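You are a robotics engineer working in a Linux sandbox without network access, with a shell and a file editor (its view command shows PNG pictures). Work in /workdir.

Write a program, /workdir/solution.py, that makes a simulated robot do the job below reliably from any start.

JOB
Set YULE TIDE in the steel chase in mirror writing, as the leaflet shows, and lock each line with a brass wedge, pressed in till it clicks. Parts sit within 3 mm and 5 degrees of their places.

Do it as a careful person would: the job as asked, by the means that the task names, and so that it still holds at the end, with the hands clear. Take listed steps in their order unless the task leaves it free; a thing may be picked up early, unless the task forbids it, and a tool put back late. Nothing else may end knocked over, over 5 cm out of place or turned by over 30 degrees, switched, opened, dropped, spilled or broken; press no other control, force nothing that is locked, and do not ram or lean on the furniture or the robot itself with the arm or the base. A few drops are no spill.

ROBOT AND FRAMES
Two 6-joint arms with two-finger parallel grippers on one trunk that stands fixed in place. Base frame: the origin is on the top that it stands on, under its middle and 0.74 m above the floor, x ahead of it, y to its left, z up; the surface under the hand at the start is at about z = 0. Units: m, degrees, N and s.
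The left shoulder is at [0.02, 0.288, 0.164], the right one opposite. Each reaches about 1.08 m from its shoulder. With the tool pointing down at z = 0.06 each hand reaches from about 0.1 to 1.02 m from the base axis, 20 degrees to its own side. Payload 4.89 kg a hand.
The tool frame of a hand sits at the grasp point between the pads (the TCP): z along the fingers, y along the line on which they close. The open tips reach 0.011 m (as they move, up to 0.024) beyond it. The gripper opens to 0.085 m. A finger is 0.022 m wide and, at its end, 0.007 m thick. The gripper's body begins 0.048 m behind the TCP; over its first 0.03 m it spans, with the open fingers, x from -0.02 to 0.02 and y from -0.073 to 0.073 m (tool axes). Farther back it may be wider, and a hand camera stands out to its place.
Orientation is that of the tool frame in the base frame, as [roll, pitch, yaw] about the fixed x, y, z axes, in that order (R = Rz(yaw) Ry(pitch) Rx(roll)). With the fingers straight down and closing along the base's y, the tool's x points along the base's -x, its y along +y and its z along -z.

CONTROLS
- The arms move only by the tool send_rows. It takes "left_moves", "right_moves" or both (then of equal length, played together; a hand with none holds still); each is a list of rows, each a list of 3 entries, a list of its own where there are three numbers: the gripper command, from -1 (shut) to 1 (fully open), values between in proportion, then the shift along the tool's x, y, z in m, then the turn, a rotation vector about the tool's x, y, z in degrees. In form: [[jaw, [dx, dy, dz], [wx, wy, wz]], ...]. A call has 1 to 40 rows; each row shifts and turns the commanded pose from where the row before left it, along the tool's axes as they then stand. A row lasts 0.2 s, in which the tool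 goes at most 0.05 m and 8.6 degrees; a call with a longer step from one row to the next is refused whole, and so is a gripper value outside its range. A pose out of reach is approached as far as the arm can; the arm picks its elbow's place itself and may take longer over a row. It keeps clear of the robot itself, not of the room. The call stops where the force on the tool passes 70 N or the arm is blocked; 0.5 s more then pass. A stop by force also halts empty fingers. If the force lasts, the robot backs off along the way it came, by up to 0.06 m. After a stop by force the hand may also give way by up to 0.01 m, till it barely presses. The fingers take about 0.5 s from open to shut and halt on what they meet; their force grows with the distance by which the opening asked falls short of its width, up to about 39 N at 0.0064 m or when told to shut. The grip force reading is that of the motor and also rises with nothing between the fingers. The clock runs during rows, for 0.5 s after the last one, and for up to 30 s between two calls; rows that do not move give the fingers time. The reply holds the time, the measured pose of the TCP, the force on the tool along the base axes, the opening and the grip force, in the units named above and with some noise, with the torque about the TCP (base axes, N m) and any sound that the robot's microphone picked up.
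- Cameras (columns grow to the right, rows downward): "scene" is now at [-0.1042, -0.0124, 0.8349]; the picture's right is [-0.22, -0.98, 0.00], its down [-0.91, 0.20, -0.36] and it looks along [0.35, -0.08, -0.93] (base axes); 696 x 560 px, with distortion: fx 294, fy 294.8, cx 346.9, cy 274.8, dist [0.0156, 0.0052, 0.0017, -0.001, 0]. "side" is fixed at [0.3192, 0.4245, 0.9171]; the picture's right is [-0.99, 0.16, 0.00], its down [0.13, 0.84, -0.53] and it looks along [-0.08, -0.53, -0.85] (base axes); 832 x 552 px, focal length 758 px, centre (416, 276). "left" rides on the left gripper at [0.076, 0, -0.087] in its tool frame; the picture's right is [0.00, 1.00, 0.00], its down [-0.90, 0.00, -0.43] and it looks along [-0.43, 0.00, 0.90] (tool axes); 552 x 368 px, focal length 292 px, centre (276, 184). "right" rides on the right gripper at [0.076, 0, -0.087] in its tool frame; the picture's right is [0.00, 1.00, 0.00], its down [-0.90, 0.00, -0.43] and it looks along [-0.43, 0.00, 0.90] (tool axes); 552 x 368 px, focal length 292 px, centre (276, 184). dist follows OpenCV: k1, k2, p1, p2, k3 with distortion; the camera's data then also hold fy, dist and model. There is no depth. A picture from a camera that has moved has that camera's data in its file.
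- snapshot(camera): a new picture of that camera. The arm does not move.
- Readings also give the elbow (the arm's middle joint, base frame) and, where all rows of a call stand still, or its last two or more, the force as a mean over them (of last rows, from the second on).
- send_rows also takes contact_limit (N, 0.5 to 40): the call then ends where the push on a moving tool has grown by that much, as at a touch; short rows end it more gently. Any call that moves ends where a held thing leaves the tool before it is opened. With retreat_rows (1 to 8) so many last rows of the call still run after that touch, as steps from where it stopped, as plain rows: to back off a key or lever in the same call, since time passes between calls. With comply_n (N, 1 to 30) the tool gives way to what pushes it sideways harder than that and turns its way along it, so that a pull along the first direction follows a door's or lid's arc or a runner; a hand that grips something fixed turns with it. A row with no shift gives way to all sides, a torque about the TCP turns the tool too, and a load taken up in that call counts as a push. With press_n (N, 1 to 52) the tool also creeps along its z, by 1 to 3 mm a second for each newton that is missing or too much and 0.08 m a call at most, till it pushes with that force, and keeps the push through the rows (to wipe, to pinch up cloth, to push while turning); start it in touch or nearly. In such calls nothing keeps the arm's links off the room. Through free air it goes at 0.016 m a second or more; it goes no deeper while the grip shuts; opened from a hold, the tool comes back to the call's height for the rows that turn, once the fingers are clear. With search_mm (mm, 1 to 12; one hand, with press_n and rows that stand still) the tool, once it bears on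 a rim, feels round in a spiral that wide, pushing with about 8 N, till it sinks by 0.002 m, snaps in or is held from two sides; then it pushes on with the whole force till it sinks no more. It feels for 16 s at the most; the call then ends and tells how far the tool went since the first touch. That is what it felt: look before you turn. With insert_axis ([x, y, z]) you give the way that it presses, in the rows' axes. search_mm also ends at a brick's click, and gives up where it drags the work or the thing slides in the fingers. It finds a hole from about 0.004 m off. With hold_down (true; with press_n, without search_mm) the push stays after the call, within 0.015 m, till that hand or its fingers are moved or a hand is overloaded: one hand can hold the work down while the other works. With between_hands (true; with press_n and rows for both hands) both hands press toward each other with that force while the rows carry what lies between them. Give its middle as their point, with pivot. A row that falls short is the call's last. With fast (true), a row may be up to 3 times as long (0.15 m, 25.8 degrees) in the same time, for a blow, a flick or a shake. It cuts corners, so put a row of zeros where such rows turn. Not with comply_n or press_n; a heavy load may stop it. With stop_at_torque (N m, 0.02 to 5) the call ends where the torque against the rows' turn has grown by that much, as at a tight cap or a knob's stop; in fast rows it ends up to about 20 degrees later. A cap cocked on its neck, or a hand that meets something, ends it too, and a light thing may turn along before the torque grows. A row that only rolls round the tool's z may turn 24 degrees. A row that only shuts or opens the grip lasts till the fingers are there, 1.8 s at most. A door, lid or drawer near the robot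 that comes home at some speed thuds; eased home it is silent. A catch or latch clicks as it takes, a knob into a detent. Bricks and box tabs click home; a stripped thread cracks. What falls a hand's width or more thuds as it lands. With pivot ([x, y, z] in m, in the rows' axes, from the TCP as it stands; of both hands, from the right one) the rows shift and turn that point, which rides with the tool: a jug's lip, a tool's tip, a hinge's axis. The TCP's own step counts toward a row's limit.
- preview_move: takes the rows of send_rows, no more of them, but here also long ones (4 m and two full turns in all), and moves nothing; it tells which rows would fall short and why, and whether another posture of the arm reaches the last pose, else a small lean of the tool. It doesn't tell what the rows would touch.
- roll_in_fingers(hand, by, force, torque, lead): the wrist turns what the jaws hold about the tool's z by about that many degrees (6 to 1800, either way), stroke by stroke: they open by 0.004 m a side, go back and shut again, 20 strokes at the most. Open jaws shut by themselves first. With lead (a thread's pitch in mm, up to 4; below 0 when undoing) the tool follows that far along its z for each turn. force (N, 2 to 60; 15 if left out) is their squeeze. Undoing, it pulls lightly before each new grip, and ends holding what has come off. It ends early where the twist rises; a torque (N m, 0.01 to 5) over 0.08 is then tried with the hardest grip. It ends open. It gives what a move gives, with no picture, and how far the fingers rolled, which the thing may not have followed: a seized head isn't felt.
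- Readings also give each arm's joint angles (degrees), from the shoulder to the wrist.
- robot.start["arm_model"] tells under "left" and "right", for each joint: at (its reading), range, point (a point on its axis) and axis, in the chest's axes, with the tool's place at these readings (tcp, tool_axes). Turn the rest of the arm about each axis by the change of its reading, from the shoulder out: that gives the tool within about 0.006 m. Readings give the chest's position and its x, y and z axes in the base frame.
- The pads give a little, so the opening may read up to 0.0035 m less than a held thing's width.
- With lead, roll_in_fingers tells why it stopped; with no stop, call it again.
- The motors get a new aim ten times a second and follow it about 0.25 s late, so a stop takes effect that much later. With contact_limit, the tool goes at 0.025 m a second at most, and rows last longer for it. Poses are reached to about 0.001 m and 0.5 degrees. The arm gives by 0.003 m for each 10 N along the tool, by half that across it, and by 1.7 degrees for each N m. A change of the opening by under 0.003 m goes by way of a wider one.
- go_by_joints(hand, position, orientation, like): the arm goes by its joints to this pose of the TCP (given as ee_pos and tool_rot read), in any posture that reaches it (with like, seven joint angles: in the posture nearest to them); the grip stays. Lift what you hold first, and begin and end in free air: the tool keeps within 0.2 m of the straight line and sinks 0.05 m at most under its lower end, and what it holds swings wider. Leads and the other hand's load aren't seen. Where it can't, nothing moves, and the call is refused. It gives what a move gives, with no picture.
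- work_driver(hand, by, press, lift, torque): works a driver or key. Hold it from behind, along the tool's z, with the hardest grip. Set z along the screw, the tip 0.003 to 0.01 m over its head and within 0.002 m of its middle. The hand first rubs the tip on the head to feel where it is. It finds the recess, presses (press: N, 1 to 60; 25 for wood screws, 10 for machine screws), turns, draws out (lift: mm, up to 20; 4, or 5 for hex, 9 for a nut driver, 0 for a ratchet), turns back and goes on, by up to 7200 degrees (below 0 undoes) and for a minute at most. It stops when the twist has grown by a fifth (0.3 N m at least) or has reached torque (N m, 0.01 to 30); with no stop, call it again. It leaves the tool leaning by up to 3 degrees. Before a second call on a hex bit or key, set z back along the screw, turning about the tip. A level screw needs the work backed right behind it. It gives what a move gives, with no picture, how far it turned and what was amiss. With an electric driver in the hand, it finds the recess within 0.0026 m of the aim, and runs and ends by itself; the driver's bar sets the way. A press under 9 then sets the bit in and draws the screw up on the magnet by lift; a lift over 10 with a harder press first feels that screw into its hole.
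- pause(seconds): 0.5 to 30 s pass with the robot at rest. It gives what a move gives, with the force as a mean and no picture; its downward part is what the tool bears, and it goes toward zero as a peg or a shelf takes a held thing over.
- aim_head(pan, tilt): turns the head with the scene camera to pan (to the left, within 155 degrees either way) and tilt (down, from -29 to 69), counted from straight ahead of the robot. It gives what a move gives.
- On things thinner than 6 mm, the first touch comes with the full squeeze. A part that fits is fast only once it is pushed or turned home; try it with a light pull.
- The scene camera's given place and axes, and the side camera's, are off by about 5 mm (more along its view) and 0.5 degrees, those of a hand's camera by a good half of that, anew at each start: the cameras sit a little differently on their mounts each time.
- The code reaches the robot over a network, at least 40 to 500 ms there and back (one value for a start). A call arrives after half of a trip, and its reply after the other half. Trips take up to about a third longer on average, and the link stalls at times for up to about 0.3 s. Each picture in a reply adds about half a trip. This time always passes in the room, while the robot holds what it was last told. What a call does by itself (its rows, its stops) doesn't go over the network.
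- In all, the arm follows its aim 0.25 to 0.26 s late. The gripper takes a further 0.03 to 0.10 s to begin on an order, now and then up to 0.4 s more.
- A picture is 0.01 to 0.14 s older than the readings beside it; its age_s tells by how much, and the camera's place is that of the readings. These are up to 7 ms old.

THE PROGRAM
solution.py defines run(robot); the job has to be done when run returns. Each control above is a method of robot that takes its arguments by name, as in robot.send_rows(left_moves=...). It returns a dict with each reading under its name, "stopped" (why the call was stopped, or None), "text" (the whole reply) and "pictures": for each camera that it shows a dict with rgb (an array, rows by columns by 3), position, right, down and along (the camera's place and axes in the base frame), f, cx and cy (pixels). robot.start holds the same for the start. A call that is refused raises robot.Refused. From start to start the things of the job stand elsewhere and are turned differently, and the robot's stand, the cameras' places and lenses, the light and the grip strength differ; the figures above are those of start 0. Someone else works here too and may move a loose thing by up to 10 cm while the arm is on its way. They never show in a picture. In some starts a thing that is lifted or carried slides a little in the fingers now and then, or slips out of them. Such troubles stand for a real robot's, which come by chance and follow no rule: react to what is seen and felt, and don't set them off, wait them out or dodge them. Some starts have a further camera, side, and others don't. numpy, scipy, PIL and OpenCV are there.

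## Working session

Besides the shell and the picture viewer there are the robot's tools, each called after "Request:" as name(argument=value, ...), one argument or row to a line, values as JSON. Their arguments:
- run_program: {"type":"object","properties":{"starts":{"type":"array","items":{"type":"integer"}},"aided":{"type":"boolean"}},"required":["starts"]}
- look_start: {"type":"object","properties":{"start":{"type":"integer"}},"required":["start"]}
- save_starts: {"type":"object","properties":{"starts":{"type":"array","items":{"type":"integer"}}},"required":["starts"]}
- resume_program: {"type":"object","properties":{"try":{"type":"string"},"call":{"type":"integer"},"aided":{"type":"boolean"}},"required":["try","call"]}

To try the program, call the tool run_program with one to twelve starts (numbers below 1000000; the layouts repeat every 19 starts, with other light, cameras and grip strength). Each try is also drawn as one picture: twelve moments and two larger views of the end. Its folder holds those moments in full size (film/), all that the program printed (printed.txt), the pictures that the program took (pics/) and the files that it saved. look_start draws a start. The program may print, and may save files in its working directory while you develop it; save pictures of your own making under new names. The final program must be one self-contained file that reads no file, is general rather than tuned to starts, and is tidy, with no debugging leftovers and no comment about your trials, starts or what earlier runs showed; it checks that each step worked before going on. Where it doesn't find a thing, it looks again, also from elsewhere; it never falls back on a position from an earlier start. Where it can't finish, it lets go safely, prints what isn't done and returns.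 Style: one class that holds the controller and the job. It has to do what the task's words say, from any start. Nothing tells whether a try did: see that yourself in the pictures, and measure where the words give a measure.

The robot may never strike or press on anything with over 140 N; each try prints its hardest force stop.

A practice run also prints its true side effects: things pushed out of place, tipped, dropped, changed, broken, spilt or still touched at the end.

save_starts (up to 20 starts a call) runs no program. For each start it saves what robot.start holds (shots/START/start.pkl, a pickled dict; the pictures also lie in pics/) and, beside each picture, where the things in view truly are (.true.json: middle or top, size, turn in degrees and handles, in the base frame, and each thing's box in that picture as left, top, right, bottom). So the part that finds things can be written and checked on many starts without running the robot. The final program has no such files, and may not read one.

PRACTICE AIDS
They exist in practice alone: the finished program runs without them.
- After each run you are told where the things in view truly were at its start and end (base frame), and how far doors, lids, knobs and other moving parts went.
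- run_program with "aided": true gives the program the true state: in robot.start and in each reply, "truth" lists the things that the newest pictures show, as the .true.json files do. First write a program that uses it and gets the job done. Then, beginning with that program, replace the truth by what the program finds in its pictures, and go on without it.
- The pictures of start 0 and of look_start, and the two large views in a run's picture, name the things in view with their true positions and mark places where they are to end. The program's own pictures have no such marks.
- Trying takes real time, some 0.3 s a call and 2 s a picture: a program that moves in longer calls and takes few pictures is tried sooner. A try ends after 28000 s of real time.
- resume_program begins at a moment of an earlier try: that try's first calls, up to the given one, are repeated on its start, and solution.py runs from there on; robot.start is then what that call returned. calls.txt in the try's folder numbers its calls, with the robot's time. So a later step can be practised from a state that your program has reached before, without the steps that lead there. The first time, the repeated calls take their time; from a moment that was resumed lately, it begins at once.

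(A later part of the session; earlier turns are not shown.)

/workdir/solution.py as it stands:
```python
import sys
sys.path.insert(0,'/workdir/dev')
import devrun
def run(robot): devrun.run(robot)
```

```bash
cd /workdir; sed -n 833,1150p dev/sol.py
```

```text
# ---------------------------------------------------------------- the controller and the job

PARK_HEIGHT = 0.31
# With a hand raised like this, the other arm can pass under it and close by its shoulder.
RAISED = {hand: shift([0.48, -0.02 * side, 0.58]) @ pointing_down(-20 * side, 70) for hand, side in SIDE.items()}
ARM_GIVE = np.array([0.00015, 0.00015, 0.0003])   # m for each N, with the tool pointing down
MOST_STEPS, MOST_SETBACKS, MOST_SURVEYS = 70, 16, 20
# Places for the hand cameras, from the chase; y counts toward each hand's own side.
# Each row: where it is, the spot that it looks at, and the way that the hand faces.
HIGH_LOOKS = [((0.24, 0.14, 0.41), (0.24, 0.14, 0), 0), ((0.2, 0.42, 0.41), (0.2, 0.42, 0), 0)]
SLANT_LOOKS = [((0.33, 0.1, 0.39), (0.12, 0.1, 0), 180), ((0.33, 0.47, 0.37), (0.03, 0.38, 0), 195),
               ((0.13, 0.54, 0.37), (0.13, 0.24, 0), -90), ((-0.02, 0.36, 0.37), (0.28, 0.42, 0), 10)]
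LOW_LOOKS = [((x, y, 0.29), (x, y, 0), 0) for x, y in ((0.1, 0.26), (-0.11, 0.28), (-0.15, 0.09), (0.12, 0.09))]
CHASE_EYES = {-90: (0, 0, 0.21), 0: (-0.11, 0, 0.19), 90: (0, -0.1, 0.19)}


class Typesetter:
    """Drives the arms through the job, one at a time. A step that fails raises RuntimeError."""

    def __init__(self, robot):
        self.robot, self.reply = robot, robot.start
        self.hand, self.raised = "left", False
        self.aims = {hand: self.tool(hand) for hand in SIDE}
        self.parks = {}
        self.openings = dict.fromkeys(SIDE, OPEN)
        self.mounts = dict.fromkeys(SIDE, np.eye(4))
        self.gains = {hand: np.ones(3, np.float32) for hand in SIDE}
        self.room, self.chase, self.surveys = UNKNOWN_ROOM, None, 0
        self.slots = [slot for line in LINES for slot in make_slots(*line)]
        self.loose, self.shunned = [], []
        self.held, self.clicked = None, False

    # ------------------------------------------------------------ what is where

    def wanted(self):
        return [slot.name for slot in self.slots if not slot.filled]

    def next_slot(self):
        return next(slot for slot in self.slots if not slot.filled)

    def type_set(self):
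        return [make_part(slot.name, self.chase @ slot.pose) for slot in self.slots if slot.filled]

    def things(self, but=None):
        return [part for part in self.loose if part is not but] + self.type_set() + [make_part("chase", self.chase)]

    def forget(self, part):
        self.loose = [other for other in self.loose if other is not part]

    # ------------------------------------------------------------ moving

    def tool(self, hand=None):
        hand = hand or self.hand
        pose = shift(self.reply[f"{hand}_ee_pos"])
        pose[:3, :3] = Rotation.from_euler("xyz", self.reply[f"{hand}_tool_rot"], degrees=True).as_matrix()
        return pose

    def width(self, hand=None):
        return float(np.clip(self.reply[f"{hand or self.hand}_gripper_width"], 0, OPEN))

    def note(self, reply):
        """Takes in new readings, and notices a wedge's click and the loss of a held part."""
        self.reply = reply
        for sound in re.findall(r"\b(?:snap|click|pop)\b", " ".join(re.findall("heard:.*", reply["text"]))):
            self.clicked = sound != "pop"
        if self.held and self.width() < self.held.width - 0.005:
            name, self.held, self.loose = self.held.name, None, []
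            raise RuntimeError(f"the {name} slipped out of the fingers")

    def rows(self, poses):
        steps = inv(np.concatenate([[self.aims[self.hand]], poses[:-1]])) @ poses
        jaw = 2 * self.openings[self.hand] / OPEN - 1
        return {f"{self.hand}_moves": [[jaw, step[:3, 3].tolist(), rotation_of(step).tolist()] for step in steps]}

    def send(self, poses, **options):
        """Moves the tool through the poses; False if the call was stopped."""
        for first in range(0, len(poses), 40):
            batch = poses[first:first + 40]
            self.reply = self.robot.send_rows(**self.rows(batch), **options)
            miss = rotation_of(inv(batch[-1]) @ self.tool())
            self.aims[self.hand] = batch[-1] @ turn(miss, 0.25 if norm(miss) < 1.5 else 1)
            self.aims[self.hand][:3, 3] = self.tool()[:3, 3]
            self.note(self.reply)
            if self.reply["stopped"]:
                return False
        return True

    def stay(self, rows, **options):
        return self.send(np.array([self.aims[self.hand]] * rows), **options)

    def grip(self, opening):
        if opening != self.openings[self.hand]:
            self.openings[self.hand] = opening
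            self.stay(1)

    def move(self, goal):
        return self.send(glide(self.aims[self.hand], goal))

    def feel(self, goal, step=0.002, limit=4):
        """Moves straight and slowly; False if the tool touched something on the way."""
        return self.send(glide(self.aims[self.hand], goal, step), contact_limit=limit)

    def creep(self, goal):
        """Feels its way to goal and takes out what error remains."""
        free = self.feel(goal, 0.005)
        for _ in range(3):
            if free and difference(self.tool(), goal)[0] > 0.0004:
                free = self.send(np.array([goal] * 3), contact_limit=4)
        return free

    def rise(self, height):
        aim = self.aims[self.hand]
        if aim[2, 3] < height - 0.005:
            self.move(shift((height - aim[2, 3]) * Z) @ aim)

    # ------------------------------------------------------------ keeping clear

    def arm_margin(self, hand, tools, other):
        """By how much the arm is within its reach and off the robot, the walls and tall things,
        with the other hand at the pose other."""
        rods, _, slack = arm_shape(hand, tools)
        base, shoulder, upper_arm, elbow, forearm, wrist, neck, _ = rods.values()
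        gripper = hand_balls(OPEN)
        gripper = place_balls(tools, np.vstack([gripper[:-5:3], gripper[-5:]]))
        joints, links = rod_balls([wrist, neck], 3), rod_balls([upper_arm, elbow, forearm], 6)
        whole = np.concatenate([gripper, joints, links], -2)
        knuckle = joints[..., :3, :3]
        return np.min([slack, rod_gap(gripper, [base, shoulder, forearm]) - 0.025,
                       rod_gap(gripper, [upper_arm]) - 0.038, rod_gap(joints, [upper_arm]) - 0.052,
                       rod_gap(whole, HEAD_POLE) - 0.005,
                       rod_gap(whole, arm_shape(OTHER[hand], other)[0].values()) - 0.03,
                       (wall_distance(self.room, whole) - whole[..., 3]).min(-1),
                       (room_distance(self.room, joints) - joints[..., 3]).min(-1) - 0.015,
                       np.minimum(room_distance(self.room, knuckle), knuckle[..., 2] - 0.04).min(-1) - 0.085], axis=0)

    def reaching_cost(self, hand, tools, raised=False):
        margins = self.arm_margin(hand, tools, (RAISED if raised else self.parks)[OTHER[hand]])
        return (tightness(margins, 0.03) + 0.7 * (hand != self.hand) + 3 * raised
                + 5 * np.maximum(-SIDE[hand] * tools[..., 1, 3], 0))

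    def headroom(self, tools):
        """How far the hand and its load are from large things and above all small ones."""
        balls = hand_balls(self.width())
        if self.held:
            load = place(self.held.pose, corners_of(self.held.name))
            balls = np.vstack([balls, np.column_stack([load, np.zeros(len(load))])])
        balls = place_balls(tools, balls)
        return (np.minimum(room_distance(self.room, balls), balls[..., 2] - 0.045) - balls[..., 3]).min(-1)

    def space_at(self, points, but=None):
        """Distance of points from everything that stands on the table and the mat."""
        return np.minimum(distance_from(self.things(but), points), room_distance(self.room, points))

    def hand_gap(self, tools, balls, but=None):
        """The least gap between the hand and anything at all."""
        points, mat = place(tools, balls[:, :3]), self.room.mat
        ground = np.minimum(points[..., 2], box_distance(points, mat.pose, mat.half))
        return (np.minimum(ground, self.space_at(points, but)) - balls[:, 3]).min(-1)

    def routes(self, goal):
        """Ways to goal, each as straight legs: direct, over the top, and by the table's middle."""
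        start = self.aims[self.hand]
        top = max(start[2, 3], goal[2, 3])
        heights = sorted({top, max(top, 0.16), max(top, 0.22), max(top, PARK_HEIGHT), max(top, 0.35)})
        for long_way in (False, True):
            yield [glide(start, goal, long_way=long_way)]
        for by_middle, height, long_way in product((False, True), heights, (False, True)):
            up, over = (shift((height - pose[2, 3]) * Z) @ pose for pose in (start, goal))
            across = [glide(up, over, long_way=long_way)]
            if by_middle:
                middle = across[0][len(across[0]) // 2]
                middle = turn(swing(middle[:3, 2], -Z)) @ middle
                middle[:3, 3] = 0.36, middle[1, 3] / 2, height
                across = [glide(up, middle), glide(middle, over)]
            yield [glide(start, up), *across, glide(over, goal)]

    def is_clear(self, poses):
        """Whether a way is safe; it may be as tight as its ends are while it is close to them."""
        margins, gaps = self.arm_margin(self.hand, poses, self.aims[OTHER[self.hand]]), self.headroom(poses)
        least = np.full(len(poses), 0.015)
        for end in (0, -1):
            close = norm(poses[:, :2, 3] - poses[end, :2, 3], axis=1) < 0.02
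            least[close] = np.minimum(least[close], gaps[end] - 0.003)
        return (margins.min() > min(0, margins[0]) - 0.002 and (gaps >= least).all()
                and np.abs(np.diff(arm_shape(self.hand, poses)[1])).max() < 60)

    def travel(self, goal, *beyond):
        """Takes the hand to goal through free air; False if there is no way, or if the arm could
        not go on from there to the poses beyond."""
        clear = (legs for legs in self.routes(goal) if self.is_clear(np.concatenate([[self.aims[self.hand]], *legs])))
        for legs in islice(clear, 4):
            stride = 1 + sum(map(len, legs)) // 25
            outline = np.array([pose for leg in legs for pose in leg[::-stride][::-1]] + list(beyond))
            if "every row is in reach" not in self.robot.preview_move(**self.rows(outline))["text"]:
                continue
            for leg in legs:
                metres, degrees = difference(leg[-1], self.aims[self.hand])
                if metres > 0.002 or degrees > 1:
                    if not self.send(leg) or difference(self.tool(), leg[-1])[0] > 0.015:
                        raise RuntimeError("the arm was stopped on its way")
            return True
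        return False

    def park(self):
        """Takes the hand high up and as far to its own side as there is room."""
        self.grip(OPEN)
        for y in np.arange(0.45, 0.2, -0.03):
            pose = shift([0.42, SIDE[self.hand] * y, PARK_HEIGHT]) @ pointing_down(0)
            if self.arm_margin(self.hand, pose, self.aims[OTHER[self.hand]]) > 0.005 and self.travel(pose):
                break
        self.parks[self.hand] = self.aims[self.hand]

    def park_both(self):
        for _ in SIDE:
            self.park()
            self.hand = OTHER[self.hand]
        self.raised = False

    def use(self, hand, raised=False):
        """Makes this the working hand, with the other one parked or raised out of its way."""
        if (hand, raised) != (self.hand, self.raised):
            if raised or self.raised:
                self.park_both()
            self.hand = OTHER[hand]
            self.park()
            self.raised = raised and self.travel(RAISED[self.hand])
            self.hand = hand

    # ------------------------------------------------------------ looking

    def picture(self):
        self.note(self.robot.pause(seconds=0.5))
        hand, gains = self.hand, self.gains[self.hand]
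        picture = self.robot.snapshot(camera=hand)["pictures"][hand]
        if (gains == 1).all() and (balanced := white_balance(picture["rgb"])) is not None:
            gains[:] = balanced
        balls = robot_balls({h: self.tool(h) for h in SIDE}, {h: self.width(h) for h in SIDE}, hand)
        return make_view(picture, hand, self.mounts[hand], gains, balls)

    def look(self, target, eye, hands=SIDE, yaw=None):
        """A view of target from about eye, or None if no hand gets there."""
        options = grid(np.arange(-180, 180, 15), (-25, -10, 5, 20),
                       (-0.04, 0, 0.04, 0.08), (-0.04, 0, 0.04), (0, 0.04))
        cameras = pointing_down(options[:, 0], options[:, 1]) @ CAMERA
        cameras[:, :3, 3] = eye + options[:, 2:]
        right, down, ahead = place(inv(cameras), target[None])[:, 0].T
        off_centre = np.hypot(right / ahead / 2, down / ahead + 0.15)
        tools = cameras[off_centre < 0.22] @ inv(CAMERA)
        costs = (norm(options[:, 2:], axis=1) / 0.03 + 3 * off_centre)[off_centre < 0.22]
        costs += tightness(self.headroom(tools) - 0.012, 0.004)
        ways = []
        for hand in hands:
            wanted = self.aims[hand] if yaw is None else pointing_down(yaw, -25)
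            totals = costs + self.reaching_cost(hand, tools) + difference(wanted, tools)[1] / (45 if yaw is not None else 90)
            ways += [(totals[i], hand, tools[i]) for i in np.argsort(totals)[:4] if totals[i] < np.inf]
        for _, hand, tool in sorted(ways, key=lambda way: way[0]):
            self.use(hand)
            self.grip(OPEN)
            if self.travel(tool):
                return self.picture()
        return None

    def sweep(self, middle, looks):
        """Views from these places about middle, each hand on its own side."""
        views = []
        for hand, (eye, target, yaw) in product((self.hand, OTHER[self.hand]), looks):
            side = np.array([1, SIDE[hand], 1])
            views.append(self.look(middle + side * target, middle + side * eye, [hand], SIDE[hand] * yaw))
        return [view for view in views if view]

    def calibrate(self, views):
        """Finds how the cameras sit on their mounts, and corrects the views by that."""
        middle = self.chase[:3, 3]
        more = [self.look(middle, middle + eye, [hand], yaw)
                for hand, (yaw, eye) in product((self.hand, OTHER[self.hand]), CHASE_EYES.items())]
        views += [view for view in more if view]
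        self.chase, self.mounts = calibrate(views, self.chase)
        for view in views:
            view.camera = view.camera @ self.mounts[view.hand]

    def survey(self):
        """Looks over the whole table, from other places each time."""
        aside = turn(Z, 140 * self.surveys)[:3, 0] * (0.04 if self.surveys else 0)
        for x, y in product((0.28, 0.48), (0.12, 0.35)):
            views = self.sweep(aside, [((x, y, 0.41), (x, y, 0), 0)])
            if found := find_chase(views, self.chase):
                break
        else:
            raise RuntimeError("the chase is not to be seen")
        if not self.surveys or difference(found.pose, self.chase)[0] > 0.004:
            self.chase = found.pose
        views += self.sweep(self.chase[:3, 3] + aside, HIGH_LOOKS)
        if not self.surveys:
            self.room = map_room(views, self.chase)
        views += self.sweep(self.chase[:3, 3] + aside, SLANT_LOOKS + LOW_LOOKS)
        if not self.surveys:
            self.calibrate(views)
        self.surveys += 1
        self.room = map_room(views, self.chase)
        self.loose = find_parts(views, self.room, self.chase, self.type_set(), self.wanted())

    def identify(self, guess, spot, views):
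        """The best fit at a spot, and whether it is beyond doubt."""
        site = (spot, patches(views, spot, 0.05, self.things(but=guess)),
                supports(spot, self.room.mat, self.chase, self.type_set()))
        fits = recognise(*site, [*LETTERS, WEDGE], UPRIGHT)
        if best_of(fits).quality < 0.72 or best_of(fits).name == WEDGE:
            fits += recognise(*site, sorted(set(self.wanted())), FALLEN)
        best = best_of(fits)
        rivals = [fit for fit in fits if fit.name != best.name or fit.pose[:3, 2] @ best.pose[:3, 2] < 0.7]
        return best, best.quality > FIRM and all(fit.merit < 0.94 * best.merit for fit in rivals)

    def inspect(self, guess):
        """What lies where a part was last seen, by views from close by; None if nothing does."""
        spot, length = guess.pose[:3, 3], unit(guess.pose[:3, 1] * [1, 1, 0] + 1e-6 * X)
        eyes = [spot + 0.17 * Z]
```

```bash
cd /workdir; sed -n 1150,1471p dev/sol.py
```

```text
        eyes = [spot + 0.17 * Z]
        for side in (length, np.cross(Z, length)):
            eyes += sorted((spot + 0.11 * way + 0.135 * Z for way in (side, -side)),
                           key=lambda eye: norm(eye - 0.3 * X))
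        views, part = [], None
        for eye in eyes:
            hidden = room_distance(self.room, np.linspace(spot, eye, 12)[3:]).min() == 0
            if (not hidden or len(views) < 2) and (view := self.look(spot, eye)):
                views.append(view)
                if len(views) > 1:
                    part, sure = self.identify(guess, spot, views)
                    needed = 2 + (tilt_of(part.pose) > 5) + 2 * (tilt_of(part.pose) > 45)
                    if part.quality < 0.35 or (sure and len(views) >= needed):
                        break
                    spot = part.pose[:3, 3]
        self.forget(guess)
        if not part or part.quality < 0.5:
            return None
        self.loose = [part] + [other for other in self.loose if distance_from([part], other.pose[:3, 3]) > 0.005]
        return part

    def find(self, name):
        """A loose part of this name, just seen from close by; one that lies in the chase comes
        first. A block that has fallen over is hard to read, so one that may be it will do."""
        def promise(part):
            in_chase = box_distance(part.pose[:3, 3], self.chase, SHAPES["chase"].half + Z) < 0
            return part.odds.get(name, 0) + 0.2 * in_chase

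        for again in range(4):
            if again and self.surveys < MOST_SURVEYS:
                self.survey()
            for guess in sorted(self.loose, key=promise, reverse=True)[:3]:
                if guess.odds.get(name, 0) > 0.75 and (part := self.inspect(guess)):
                    if part.name == name or (tilt_of(part.pose) > 45 and part.odds.get(name, 0) > 0.85):
                        return part
                    part.odds = {part.name: 1}
        raise RuntimeError(f"no {name} is to be seen")

    def follow_chase(self, views):
        """Checks that the chase is where it was, and keeps up with a small shift."""
        held = [make_part(self.held.name, self.tool() @ self.held.pose)] if self.held else []
        seen = patches(views, self.chase[:3, 3], 0.13, self.type_set() + held, 0.0009)
        fit = refine("chase", self.chase[None], seen, (0.005, 0.005, 0, 0, 0, 3), WIDE_SEARCH)
        if fit.quality < 0.4 and fit.shown > 0.3:
            self.loose = []
            raise RuntimeError("the chase is not where it was")
        metres, degrees = difference(fit.pose, self.chase)
        if fit.quality > 0.75 and not self.held and (metres > 0.002 or degrees > 1):
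            self.chase = fit.pose

    def is_in_place(self, part, slot):
        metres, degrees = difference(part.pose @ likenesses(part.name), self.chase @ slot.pose)
        return part.name == slot.name and ((metres < 0.0025) & (degrees < 4)).any()

    def is_seated(self, slot, views):
        pose = self.chase @ slot.pose
        others = [thing for thing in self.things() if difference(thing.pose, pose)[0] > 0.001]
        fit = refine(slot.name, pose[None], patches(views, pose[:3, 3], 0.04, others), LYING_FLAT)
        return fit.quality > 0.5 and self.is_in_place(fit, slot)

    def misplaced(self, slots):
        """Those of these slots whose parts are not seen to sit in them."""
        middle, views = self.chase[:3, 3], []
        for side in (SIDE[self.hand] * Y, -X, -SIDE[self.hand] * Y):
            if slots and (view := self.look(middle, middle + 0.08 * side + 0.18 * Z)):
                views.append(view)
                self.follow_chase(views)
                slots = [slot for slot in slots if not self.is_seated(slot, views)]
        return slots

    def proofread(self):
        """Checks the open end of the line; a block that is out of its place counts as loose again."""
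        for slot in reversed([slot for slot in self.slots if slot.filled]):
            if slot.name == WEDGE or not self.misplaced([slot]):
                break
            slot.filled = False
            self.loose.insert(0, make_part(slot.name, self.chase @ slot.pose))

    # ------------------------------------------------------------ handling

    def rate(self, part, poses, grasps, width, costs, slot=None):
        """The ways in which either hand can make these grasps of the part, with their costs."""
        ways, tools = [], poses @ grasps
        costs = costs + (lean_of(tools) / 60) ** 2
        for tool in self.shunned:
            metres, degrees = difference(tool, tools)
            costs = costs + 15 * ((metres < 0.01) & (degrees < 15))
        stations = [tools, backed_off(tools)] + ([self.chase @ slot.pose @ grasps] if slot else [])
        reaching = {(hand, raised): np.max([self.reaching_cost(hand, at, raised) for at in stations], 0)
                    + difference(self.aims[hand], tools)[1] / 360 for hand, raised in product(SIDE, (False, True))
                    if not raised or SIDE[hand] * part.pose[1, 3] < -0.1}
        for spare, cost in ((0.014, 0), (0.008, 1)):
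            gaps = self.hand_gap(tools, gripping_balls(width, width + spare), part)
            for hand, raised in reaching:
                totals = costs + cost + 2 * tightness(gaps - 0.0003, 0.005) + reaching[hand, raised]
                ways += [SimpleNamespace(cost=totals[i], hand=hand, raised=raised, pose=poses[i], tool=tools[i],
                                         slot=slot, width=width, opening=width + spare)
                         for i in np.argsort(totals)[:4] if totals[i] < np.inf]
        return ways

    def ways_to_take(self, part, slot=None):
        """Ways to take a part, the best first: to set it at once, or else to lay it down better."""
        half, ways = SHAPES[part.name].half, []
        if slot and slot.name == part.name and tilt_of(part.pose) < 45:
            poses, grasps = map(np.array, zip(*product(part.pose @ likenesses(part.name), setting_grasps(part.name))))
            ways = self.rate(part, poses, grasps, 2 * half[1], 0, slot)
            yield from sorted((way for way in ways if way.cost < 10), key=lambda way: way.cost)
        ways = [way for way in ways if way.cost >= 10]
        for axis, width in enumerate(2 * half):
            grasps, holds = shifting_grasps(part.name, axis)
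            costs = 1 / np.maximum(holds, 0.1) - 1 + resting_costs(part.name, grasps, gripping_balls(width, width + 0.014))
            usable = (holds > 0.16) & (costs < np.inf) & (lean_of(part.pose @ grasps) < MOST_LEAN)
            if usable.any():
                ways += self.rate(part, np.array([part.pose] * usable.sum()), grasps[usable], width, costs[usable])
        yield from sorted(ways, key=lambda way: way.cost)

    def pick_up(self, part, slot):
        """Lifts a part; True if it is held so that it can be set in the slot."""
        for way in self.ways_to_take(part, slot):
            self.use(way.hand, way.raised)
            self.grip(way.opening)
            if self.travel(backed_off(way.tool), way.tool):
                break
        else:
            self.loose = self.loose[1:] + [part]
            raise RuntimeError(f"there is no way to take the {part.name}")
        seen = patches([self.picture()], part.pose[:3, 3], 0.05, self.things(but=part))
        fit = refine(part.name, part.pose[None], seen, LYING_FLAT)
        metres, degrees = difference(fit.pose, part.pose)
        if fit.quality < 0.3 or metres > 0.004 or degrees > 6:
            raise RuntimeError(f"the {part.name} is not where it was")
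        reached = self.creep(0.6 * way.tool + 0.4 * backed_off(way.tool)) and self.feel(way.tool)
        if not reached or not way.slot:
            self.shunned.append(way.tool)
        if not reached:
            raise RuntimeError(f"the fingers met something at the {part.name}")
        self.grip(0)
        if abs(self.width() - way.width) > 0.004:
            raise RuntimeError(f"the fingers missed the {part.name}")
        pose = inv(self.tool()) @ way.pose
        axis = pose[:3, np.abs(pose[1, :3]).argmax()]
        pose = nudge(pose, np.r_[-pose[1, 3] * Y, swing(axis, np.sign(axis[1]) * Y)])
        self.held = SimpleNamespace(name=part.name, pose=pose, width=self.width())
        self.forget(part)
        self.move(backed_off(way.tool))
        return way.slot is not None

    def release(self):
        opening, self.held = self.held.width + 0.011, None
        self.grip(opening)
        self.move(backed_off(self.aims[self.hand]))

    def ways_to_lay(self):
        """Poses on free spots of the mat in which the held part can be laid, the best first."""
        name, mat, ways = self.held.name, self.room.mat, []
        spots = MAP_POINTS[::6, ::6].reshape(-1, 3) + 0.02 * Z
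        space = np.minimum(self.space_at(spots), 0.025 - box_distance(spots, mat.pose, mat.half + Z))
        costs = 3 * tightness(space - 0.03, 0.03) + norm(spots - self.tool()[:3, 3], axis=1)
        index, yaws = grid(np.argsort(costs)[:40], np.arange(0, 360, 30)).T
        balls = gripping_balls(self.held.width, self.held.width + 0.011)
        for steps, attitude in RESTS:
            poses = shift(spots[index]) @ turn(Z, yaws) @ attitude
            poses[:, 2, 3] = MAT_TOP + depth_below(name, attitude)
            tools = poses @ inv(self.held.pose)
            if lean_of(tools[0]) < MOST_LEAN + 10:
                totals = (10 * steps + costs[index] + tightness(self.hand_gap(tools, balls) + 0.002, 0.01)
                          + self.reaching_cost(self.hand, np.array([tools, backed_off(tools)]), self.raised).max(0)
                          + difference(self.tool(), tools)[1] / 180)
                for yaw in np.unique(yaws):
                    i = np.where(yaws == yaw, totals, np.inf).argmin()
                    part = make_part(name, poses[i])
                    if yaws[i] == yaw and totals[i] < np.inf:
                        ways.append(SimpleNamespace(cost=totals[i], part=part, steps=steps))
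        ways.sort(key=lambda way: way.cost)
        for way in ways:
            if any(then.cost < 10 * way.steps for then in self.ways_to_take(way.part, self.next_slot())):
                yield way.part
        yield from (way.part for way in ways)

    def put_down(self):
        """Lays the held part on the mat, upright if the grip allows it."""
        for part in self.ways_to_lay():
            tool = part.pose @ inv(self.held.pose)
            if self.travel(backed_off(tool), tool):
                break
        else:
            raise RuntimeError(f"there is no way to lay down the {self.held.name}")
        self.loose.insert(0, part)
        if self.feel(shift(0.016 * Z) @ tool, 0.005):
            self.feel(shift(-0.004 * Z) @ tool, 0.001, 3)
        if self.tool()[2, 3] > tool[2, 3] + 0.01:
            part.odds = {}
            raise RuntimeError("something lies on the spot")
        self.release()

    def insert(self, slot):
        """Sets the held part into its pocket and pushes a block up against the line; False if it
        does not go in."""
        def tool_at(height):
            gap = 0.0005 if slot.name == WEDGE else 0.008
            return self.chase @ shift([-gap, 0, height]) @ slot.pose @ inv(self.held.pose)

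        def offset():
            return (inv(self.chase @ slot.pose) @ self.tool() @ self.held.pose)[:3, 3]

        if not self.travel(tool_at(HOVER), tool_at(0)):
            raise RuntimeError("there is no way to the chase")
        self.follow_chase([self.picture()])
        if not (self.creep(tool_at(0.03)) and self.creep(tool_at(0.014))):
            return False
        self.feel(tool_at(-0.003))
        for search in ({}, {"search_mm": 3}):
            if offset()[2] > 0.0055:
                self.stay(3, press_n=8, **search)
                self.move(shift(ARM_GIVE * self.reply[f"{self.hand}_wrist_force"]) @ self.aims[self.hand])
        if offset()[2] > 0.006 and not self.clicked:
            return False
        if slot.name != WEDGE:
            self.move(shift(0.0025 * Z) @ self.aims[self.hand])
            for _ in range(4):
                if offset()[0] < -0.002:
                    self.feel(shift((0.004 - offset()[0]) * self.chase[:3, 0]) @ self.aims[self.hand], 0.001)
        self.release()
        return True

    def lock(self, slot):
        """Presses the wedge home with the shut fingertips, clear of the block beside it; False
        if it has not clicked."""
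        wedge = make_part(WEDGE, self.chase @ slot.pose)
        self.loose.insert(0, wedge)
        tools = wedge.pose @ shift([-0.006, 0, SHAPES[WEDGE].top + tip_reach(0)]) @ pointing_down([0, 180])
        for hand, tool in sorted(product(SIDE, tools), key=lambda way: self.reaching_cost(*way)
                                 + difference(self.aims[way[0]], way[1])[1] / 90):
            self.use(hand)
            self.grip(0)
            if self.travel(backed_off(tool), tool):
                break
        else:
            raise RuntimeError("there is no way to the wedge")
        if self.creep(shift(0.015 * Z) @ tool):
            self.feel(shift(-0.002 * Z) @ tool)
            for force in (15, 30, 45):
                self.stay(3, press_n=force)
                if self.clicked:
                    break
        self.move(backed_off(self.aims[self.hand]))
        locked, self.clicked = self.clicked, False
        if locked:
            self.forget(wedge)
        return locked

    def free_hand(self):
        """Lifts the hand clear and lays down anything that it holds."""
        if not self.held and self.openings[self.hand] == 0:
            self.grip(min(self.width() + 0.011, OPEN))
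        self.rise(0.11)
        if self.held:
            self.put_down()

    # ------------------------------------------------------------ the job

    def step(self):
        """Sets the next part, or else lays it where it can be taken better."""
        self.free_hand()
        slot = self.next_slot()
        part = self.find(slot.name)
        if self.is_in_place(part, slot):
            self.forget(part)
            slot.filled = slot.name != WEDGE or self.lock(slot)
        elif self.pick_up(part, slot):
            slot.filled = self.insert(slot) and (slot.name != WEDGE or self.lock(slot))
            self.free_hand()
            self.proofread()
        else:
            return
        if not slot.filled:
            raise RuntimeError(f"the {slot.name} is not in its place")

    def begin(self):
        for hand in SIDE:
            self.hand = hand
            self.rise(PARK_HEIGHT)
        self.park_both()

    def read_over(self):
        for slot in self.misplaced(self.slots):
            slot.filled = False

    def withdraw(self):
        self.free_hand()
        self.park_both()

    def let_go(self):
        """Sets the held part down right under the hand."""
        self.feel(shift(-self.tool()[2, 3] * Z) @ self.aims[self.hand], 0.003)
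        self.release()

    def attempt(self, action):
        try:
            action()
        except (RuntimeError, self.robot.Refused) as trouble:
            print(f"Setback: {trouble}.")
            return False
        return True

    def run(self):
        setbacks = not self.attempt(self.begin)
        for _ in range(MOST_STEPS):
            if self.wanted() and setbacks < MOST_SETBACKS:
                setbacks += not self.attempt(self.step)
        if not self.wanted():
            self.attempt(self.read_over)
        for _ in range(3):
            if self.attempt(self.withdraw):
                break
            if self.held:
                self.attempt(self.let_go)
        print(f"Not set: {', '.join(self.wanted())}." if self.wanted() else "Both lines are set and locked.")


def run(robot):
    Typesetter(robot).run()
```

```bash
cd /workdir; cp dev/sol.py solution.py; python -c "import solution; print('ok')"; grep -n "open(\|pickle\|truth" solution.py; cat dev/devrun.py; cat dev/t29.py
```

```text
ok
"""dev only: runs sol.py with a log of calls and a trace of what it decides"""
import sys,pickle,time,traceback,os,zlib
os.environ.setdefault('OMP_NUM_THREADS','1'); os.environ.setdefault('OPENBLAS_NUM_THREADS','1')
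sys.path.insert(0,'/workdir/dev')
import sol
from sol import *
cv2.setNumThreads(1)
np.set_printoptions(suppress=True,precision=4,linewidth=170)
class Logged:
    def __init__(s,robot):
        s._r=robot; s.start=robot.start; s.Refused=robot.Refused; s.n=0; s.truth=None; s.f=open('calls.pkl','wb'); s.put('start',{},{k:v for k,v in robot.start.items() if k!='pictures'})
    def put(s,*a): pickle.dump(a,s.f); s.f.flush()
    def __getattr__(s,n):
        f=getattr(s._r,n)
        def g(**kw):
            r=f(**kw); s.n+=1; s.put(n,kw,r)
            if n=='snapshot' and r.get('truth'): s.truth=r['truth']
            if n=='preview_move' and 'every row' not in r['text']: say('preview:',r['text'][:150])
            if n=='send_rows':
                if r['stopped'] and 'contact_limit' not in kw: say('stopped:',str(r['stopped'])[:110])
                for l in r['text'].split('\n'):
                    if 'heard' in l or 'leant' in l: say('text:',l[:150])
            return r
        return g
def read_log(p):
    L=[]
    with open(p,'rb') as f:
        while True:
            try: L.append(pickle.load(f))
            except EOFError: return L
class Replay:
    Refused=KeyError
    def __init__(s,p,stop=None): s.L=read_log(p); s.start=s.L[0][2]; s.n=0; s.truth=None; s.stop=stop
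    def __getattr__(s,n):
        def g(**kw):
            s.n+=1
            if s.n>=len(s.L) or s.n==s.stop: raise EOFError('end of log')
            m,k,r=s.L[s.n]
            if m!=n: raise EOFError(f'diverged at {s.n}: {m} vs {n}')
            if n=='snapshot' and r.get('truth'): s.truth=r['truth']
            return r
        return g
ROBOT=None; OUT=None
def say(*a): print('[%d]'%ROBOT.n,*a,file=OUT,flush=True)
def name_of(t):
    n=t['name']; return 'wedge' if 'wedge' in n else n.split()[1].upper() if 'block' in n else 'chase' if 'chase' in n else None
def versus(name,pose):
    T=[t for t in ROBOT.truth or [] if name_of(t) not in(None,'chase')]
    if not T: return ''
    t=min(T,key=lambda t:norm(t['centre']-pose[:3,3])); dy=(np.degrees(np.arctan2(pose[1,0],pose[0,0]))-t['yaw']+90)%180-90
    return '| true %s t%d err %s dyaw %.1f'%(name_of(t),t['tilt'],((pose[:3,3]-t['centre'])*1e3).round(1),dy)
_refine=sol.refine
def traced(name,starts,seen,doubt,*a):
    fit=_refine(name,starts,seen,doubt,*a); who=sys._getframe(1).f_code.co_name
    if who in('pick_up','follow_held','follow_chase','is_seated','confirm'):
        d=inv(starts[0])@fit.pose
        if who!='is_seated' or fit.quality<0.62 or norm(d[:3,3])>0.0017 or norm(rotation_of(d))>2:
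            say('   ',who,name,'q%.2f'%fit.quality,'d',(d[:3,3]*1e3).round(1),rotation_of(d).round(1),versus(name,fit.pose) if who=='follow_held' else '')
    return fit
sol.refine=traced
class Dev(Typesetter):
    only_survey=False
    def survey(s):
        t=time.process_time(); super().survey()
        say('SURVEY',s.surveys,'cpu %.0f'%(time.process_time()-t),'chase',s.chase[:2,3],'%.2f'%rotation_of(s.chase)[2],' '.join('%s(%.0f,%.0f t%.0f q%.2f)'%(p.name,*p.pose[:2,3]*1e3,tilt_of(p.pose),p.quality) for p in s.loose))
        if OUT.name=='trace.txt': pickle.dump((s.room,s.loose,s.chase,s.mounts),open('room%d.pkl'%s.surveys,'wb'))
        if s.only_survey: raise EOFError('survey only')
    def look(s,target,eye,*a):
        v=super().look(target,eye,*a)
        if v is None or norm(v.camera[:3,3]-eye)>0.07: say('    look from',np.round(eye,2),'->',v and v.camera[:3,3].round(2))
        return v
    def identify(s,guess,spot,views):
        p,sure=super().identify(guess,spot,views)
        say('  identify',len(views),p.name,'t%.0f q%.2f'%(tilt_of(p.pose),p.quality),'sure' if sure else 'unsure',p.pose[:3,3].round(3),{k:round(float(v),2) for k,v in p.odds.items() if v>0.8 and k!=p.name},versus(p.name,p.pose))
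        return p,sure
    def ways_to_take(s,part,slot=None):
        top=sys._getframe(1).f_code.co_name=='pick_up'
        for way in super().ways_to_take(part,slot):
            G=inv(way.pose)@way.tool
            if top: say('  way %s %s c%.1f %s lean%.0f ax%d sp%.0f'%(part.name,way.hand+'^'*way.raised,way.cost,'SET' if way.slot else 'shift',lean_of(way.tool),np.abs(G[:3,1]).argmax(),(way.opening-way.width)*1e3))
            yield way
    def send(s,poses,**kw):
        ok=super().send(poses,**kw)
        if s.slot is not None and s.held and ('press_n' in kw or kw.get('contact_limit') and (not ok or s.tool()[2,3]<0.055)) or 'press_n' in kw:
            o=(inv(s.chase@s.slot.pose)@s.tool()@(s.held.pose if s.held else np.eye(4)))
            say('    ','search' if 'search_mm' in kw else 'press' if 'press_n' in kw else 'feel',ok,(o[:3,3]*1e3).round(1),rotation_of(o).round(1) if s.held else '',s.reply[s.hand+'_wrist_force'],str(s.reply['stopped'] or '')[:90] if 'press_n' in kw else '')
        return ok
    def picture(s):
        v=super().picture()
        if s.held and ROBOT.truth:
            P=s.tool()@s.held.pose; T=[t for t in ROBOT.truth if name_of(t) not in(None,'chase')]
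            t=min(T,key=lambda t:norm(t['centre']-P[:3,3])); d=(t['centre']-P[:3,3])@s.tool()[:3,:3]*1e3
            if norm(d)>1.8 or abs(t['tilt']-tilt_of(P))>2.5: say('    SLID',name_of(t),d.round(1),'tilt',t['tilt'],'vs %.0f'%tilt_of(P),'yaw',t['yaw'])
        return v
    slot=None
    def insert(s,slot):
        s.slot=slot; say('INSERT',slot.name,s.hand,'clock %.0f'%s.reply['clock']); return super().insert(slot)
    def step(s):
        s.slot=None
        try: super().step()
        except RuntimeError as e: say('SETBACK',e); raise
    def put_down(s):
        super().put_down(); p=s.loose[0]; say('LAID',p.name,p.pose[:3,3].round(3),'t%.0f lean%.0f'%(tilt_of(p.pose),lean_of(s.tool())))
def run(robot,only_survey=False):
    global ROBOT,OUT
    ROBOT=Logged(robot); OUT=open('trace.txt','w'); t=Dev(ROBOT); t.only_survey=only_survey; t0=time.time()
    try: t.run()
    except EOFError: pass
    except Exception: print(traceback.format_exc()[-1200:])
    print('calls',ROBOT.n,'clock',t.reply['clock'],'real %.0f cpu %.0f'%(time.time()-t0,time.process_time()))
def replay(folder,stop=None,cls=Dev,quiet=False):
    global ROBOT,OUT
    ROBOT=Replay(folder+'/calls.pkl',stop); OUT=open('/dev/null','w') if quiet else sys.stdout; t=cls(ROBOT)
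    try: t.run()
    except EOFError as e: print(e)
    return t
# why is there no way to take a part
from lib import *
class Fake:
    Refused=KeyError
    def __init__(s):
        s.T={h:shift([0.5,0.25*SIDE[h],0.31])@pointing_down(0) for h in SIDE}; s.w=dict.fromkeys(SIDE,OPEN); s.start=s.read(); s.n=0; s.rows=0; s.hold=0
    def read(s):
        r=dict(text='',stopped=None)
        for h,T in s.T.items(): r[h+'_ee_pos']=T[:3,3].copy(); r[h+'_tool_rot']=Rotation.from_matrix(T[:3,:3]).as_euler('xyz',degrees=True); r[h+'_gripper_width']=s.w[h]
        return r
    def send_rows(s,**kw):
        s.n+=1
        for h in SIDE:
            for j,d,w in kw.get(h+'_moves',[]):
                assert norm(d)<=0.05 and norm(w)<=8.6
                s.T[h]=s.T[h]@shift(d)@turn(w); s.w[h]=max((j+1)/2*OPEN,s.hold); s.rows+=1
        return s.read()
    def preview_move(s,**kw): return dict(text='every row is in reach')
    def pause(s,**kw): return s.read()
def setup(s):
    R,parts,chase=pickle.load(open(f'../tmp/map{s}.pkl' if isinstance(s,int) else s,'rb'))[:3]
    f=Fake(); t=Typesetter(f); t.room=R; t.chase=chase; t.loose=parts
    t.park_both()
    return f,t
if __name__=='__main__':
    f,t=setup(int(sys.argv[1]) if sys.argv[1].isdigit() else sys.argv[1]); xy=np.array(sys.argv[2:4],float)/1e3
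    part=min(t.loose,key=lambda p:norm(p.pose[:2,3]-xy)); print(part.name,part.pose[:3,3],tilt_of(part.pose),'parks',[p[:3,3].round(2) for p in t.parks.values()],t.room.low,t.room.high)
    for axis,width in enumerate(2*SHAPES[part.name].half):
        g,hold=shifting_grasps(part.name,axis); c=resting_costs(part.name,g,gripping_balls(width,width+0.014))
        ok=(hold>0.35)&(c<np.inf)&(lean_of(part.pose@g)<MOST_LEAN); T=part.pose@g[ok]
        if not ok.any(): continue
        gap=t.hand_gap(T,gripping_balls(width,width+0.008),part)
        for h,P in product(SIDE,(t.parks,RAISED)):
            m=np.minimum(t.arm_margin(h,T,P[OTHER[h]]),t.arm_margin(h,backed_off(T),P[OTHER[h]])); i=np.minimum(m,(gap-0.0015)*3).argmax()
            print('axis',axis,h,'n',ok.sum(),'gap ok',(gap>0.0015).sum(),'arm ok',(m>0).sum(),'both',((gap>0.0015)&(m>0)).sum(),'best gap %.4f m %.3f'%(gap[i],m[i]),'z',T[i,:3,2].round(2),'x',T[i,:3,0].round(2),'slack %.3f'%arm_shape(h,T[i])[2])
    W=list(islice(t.ways_to_take(part,[q for q in t.slots if q.name==part.name][0]),10)); print([(w.hand,w.raised,round(float(w.cost),1)) for w in W])
    for w in W[:3]: t.use(w.hand,w.raised); print(t.raised,t.travel(backed_off(w.tool),w.tool),f.rows)
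```

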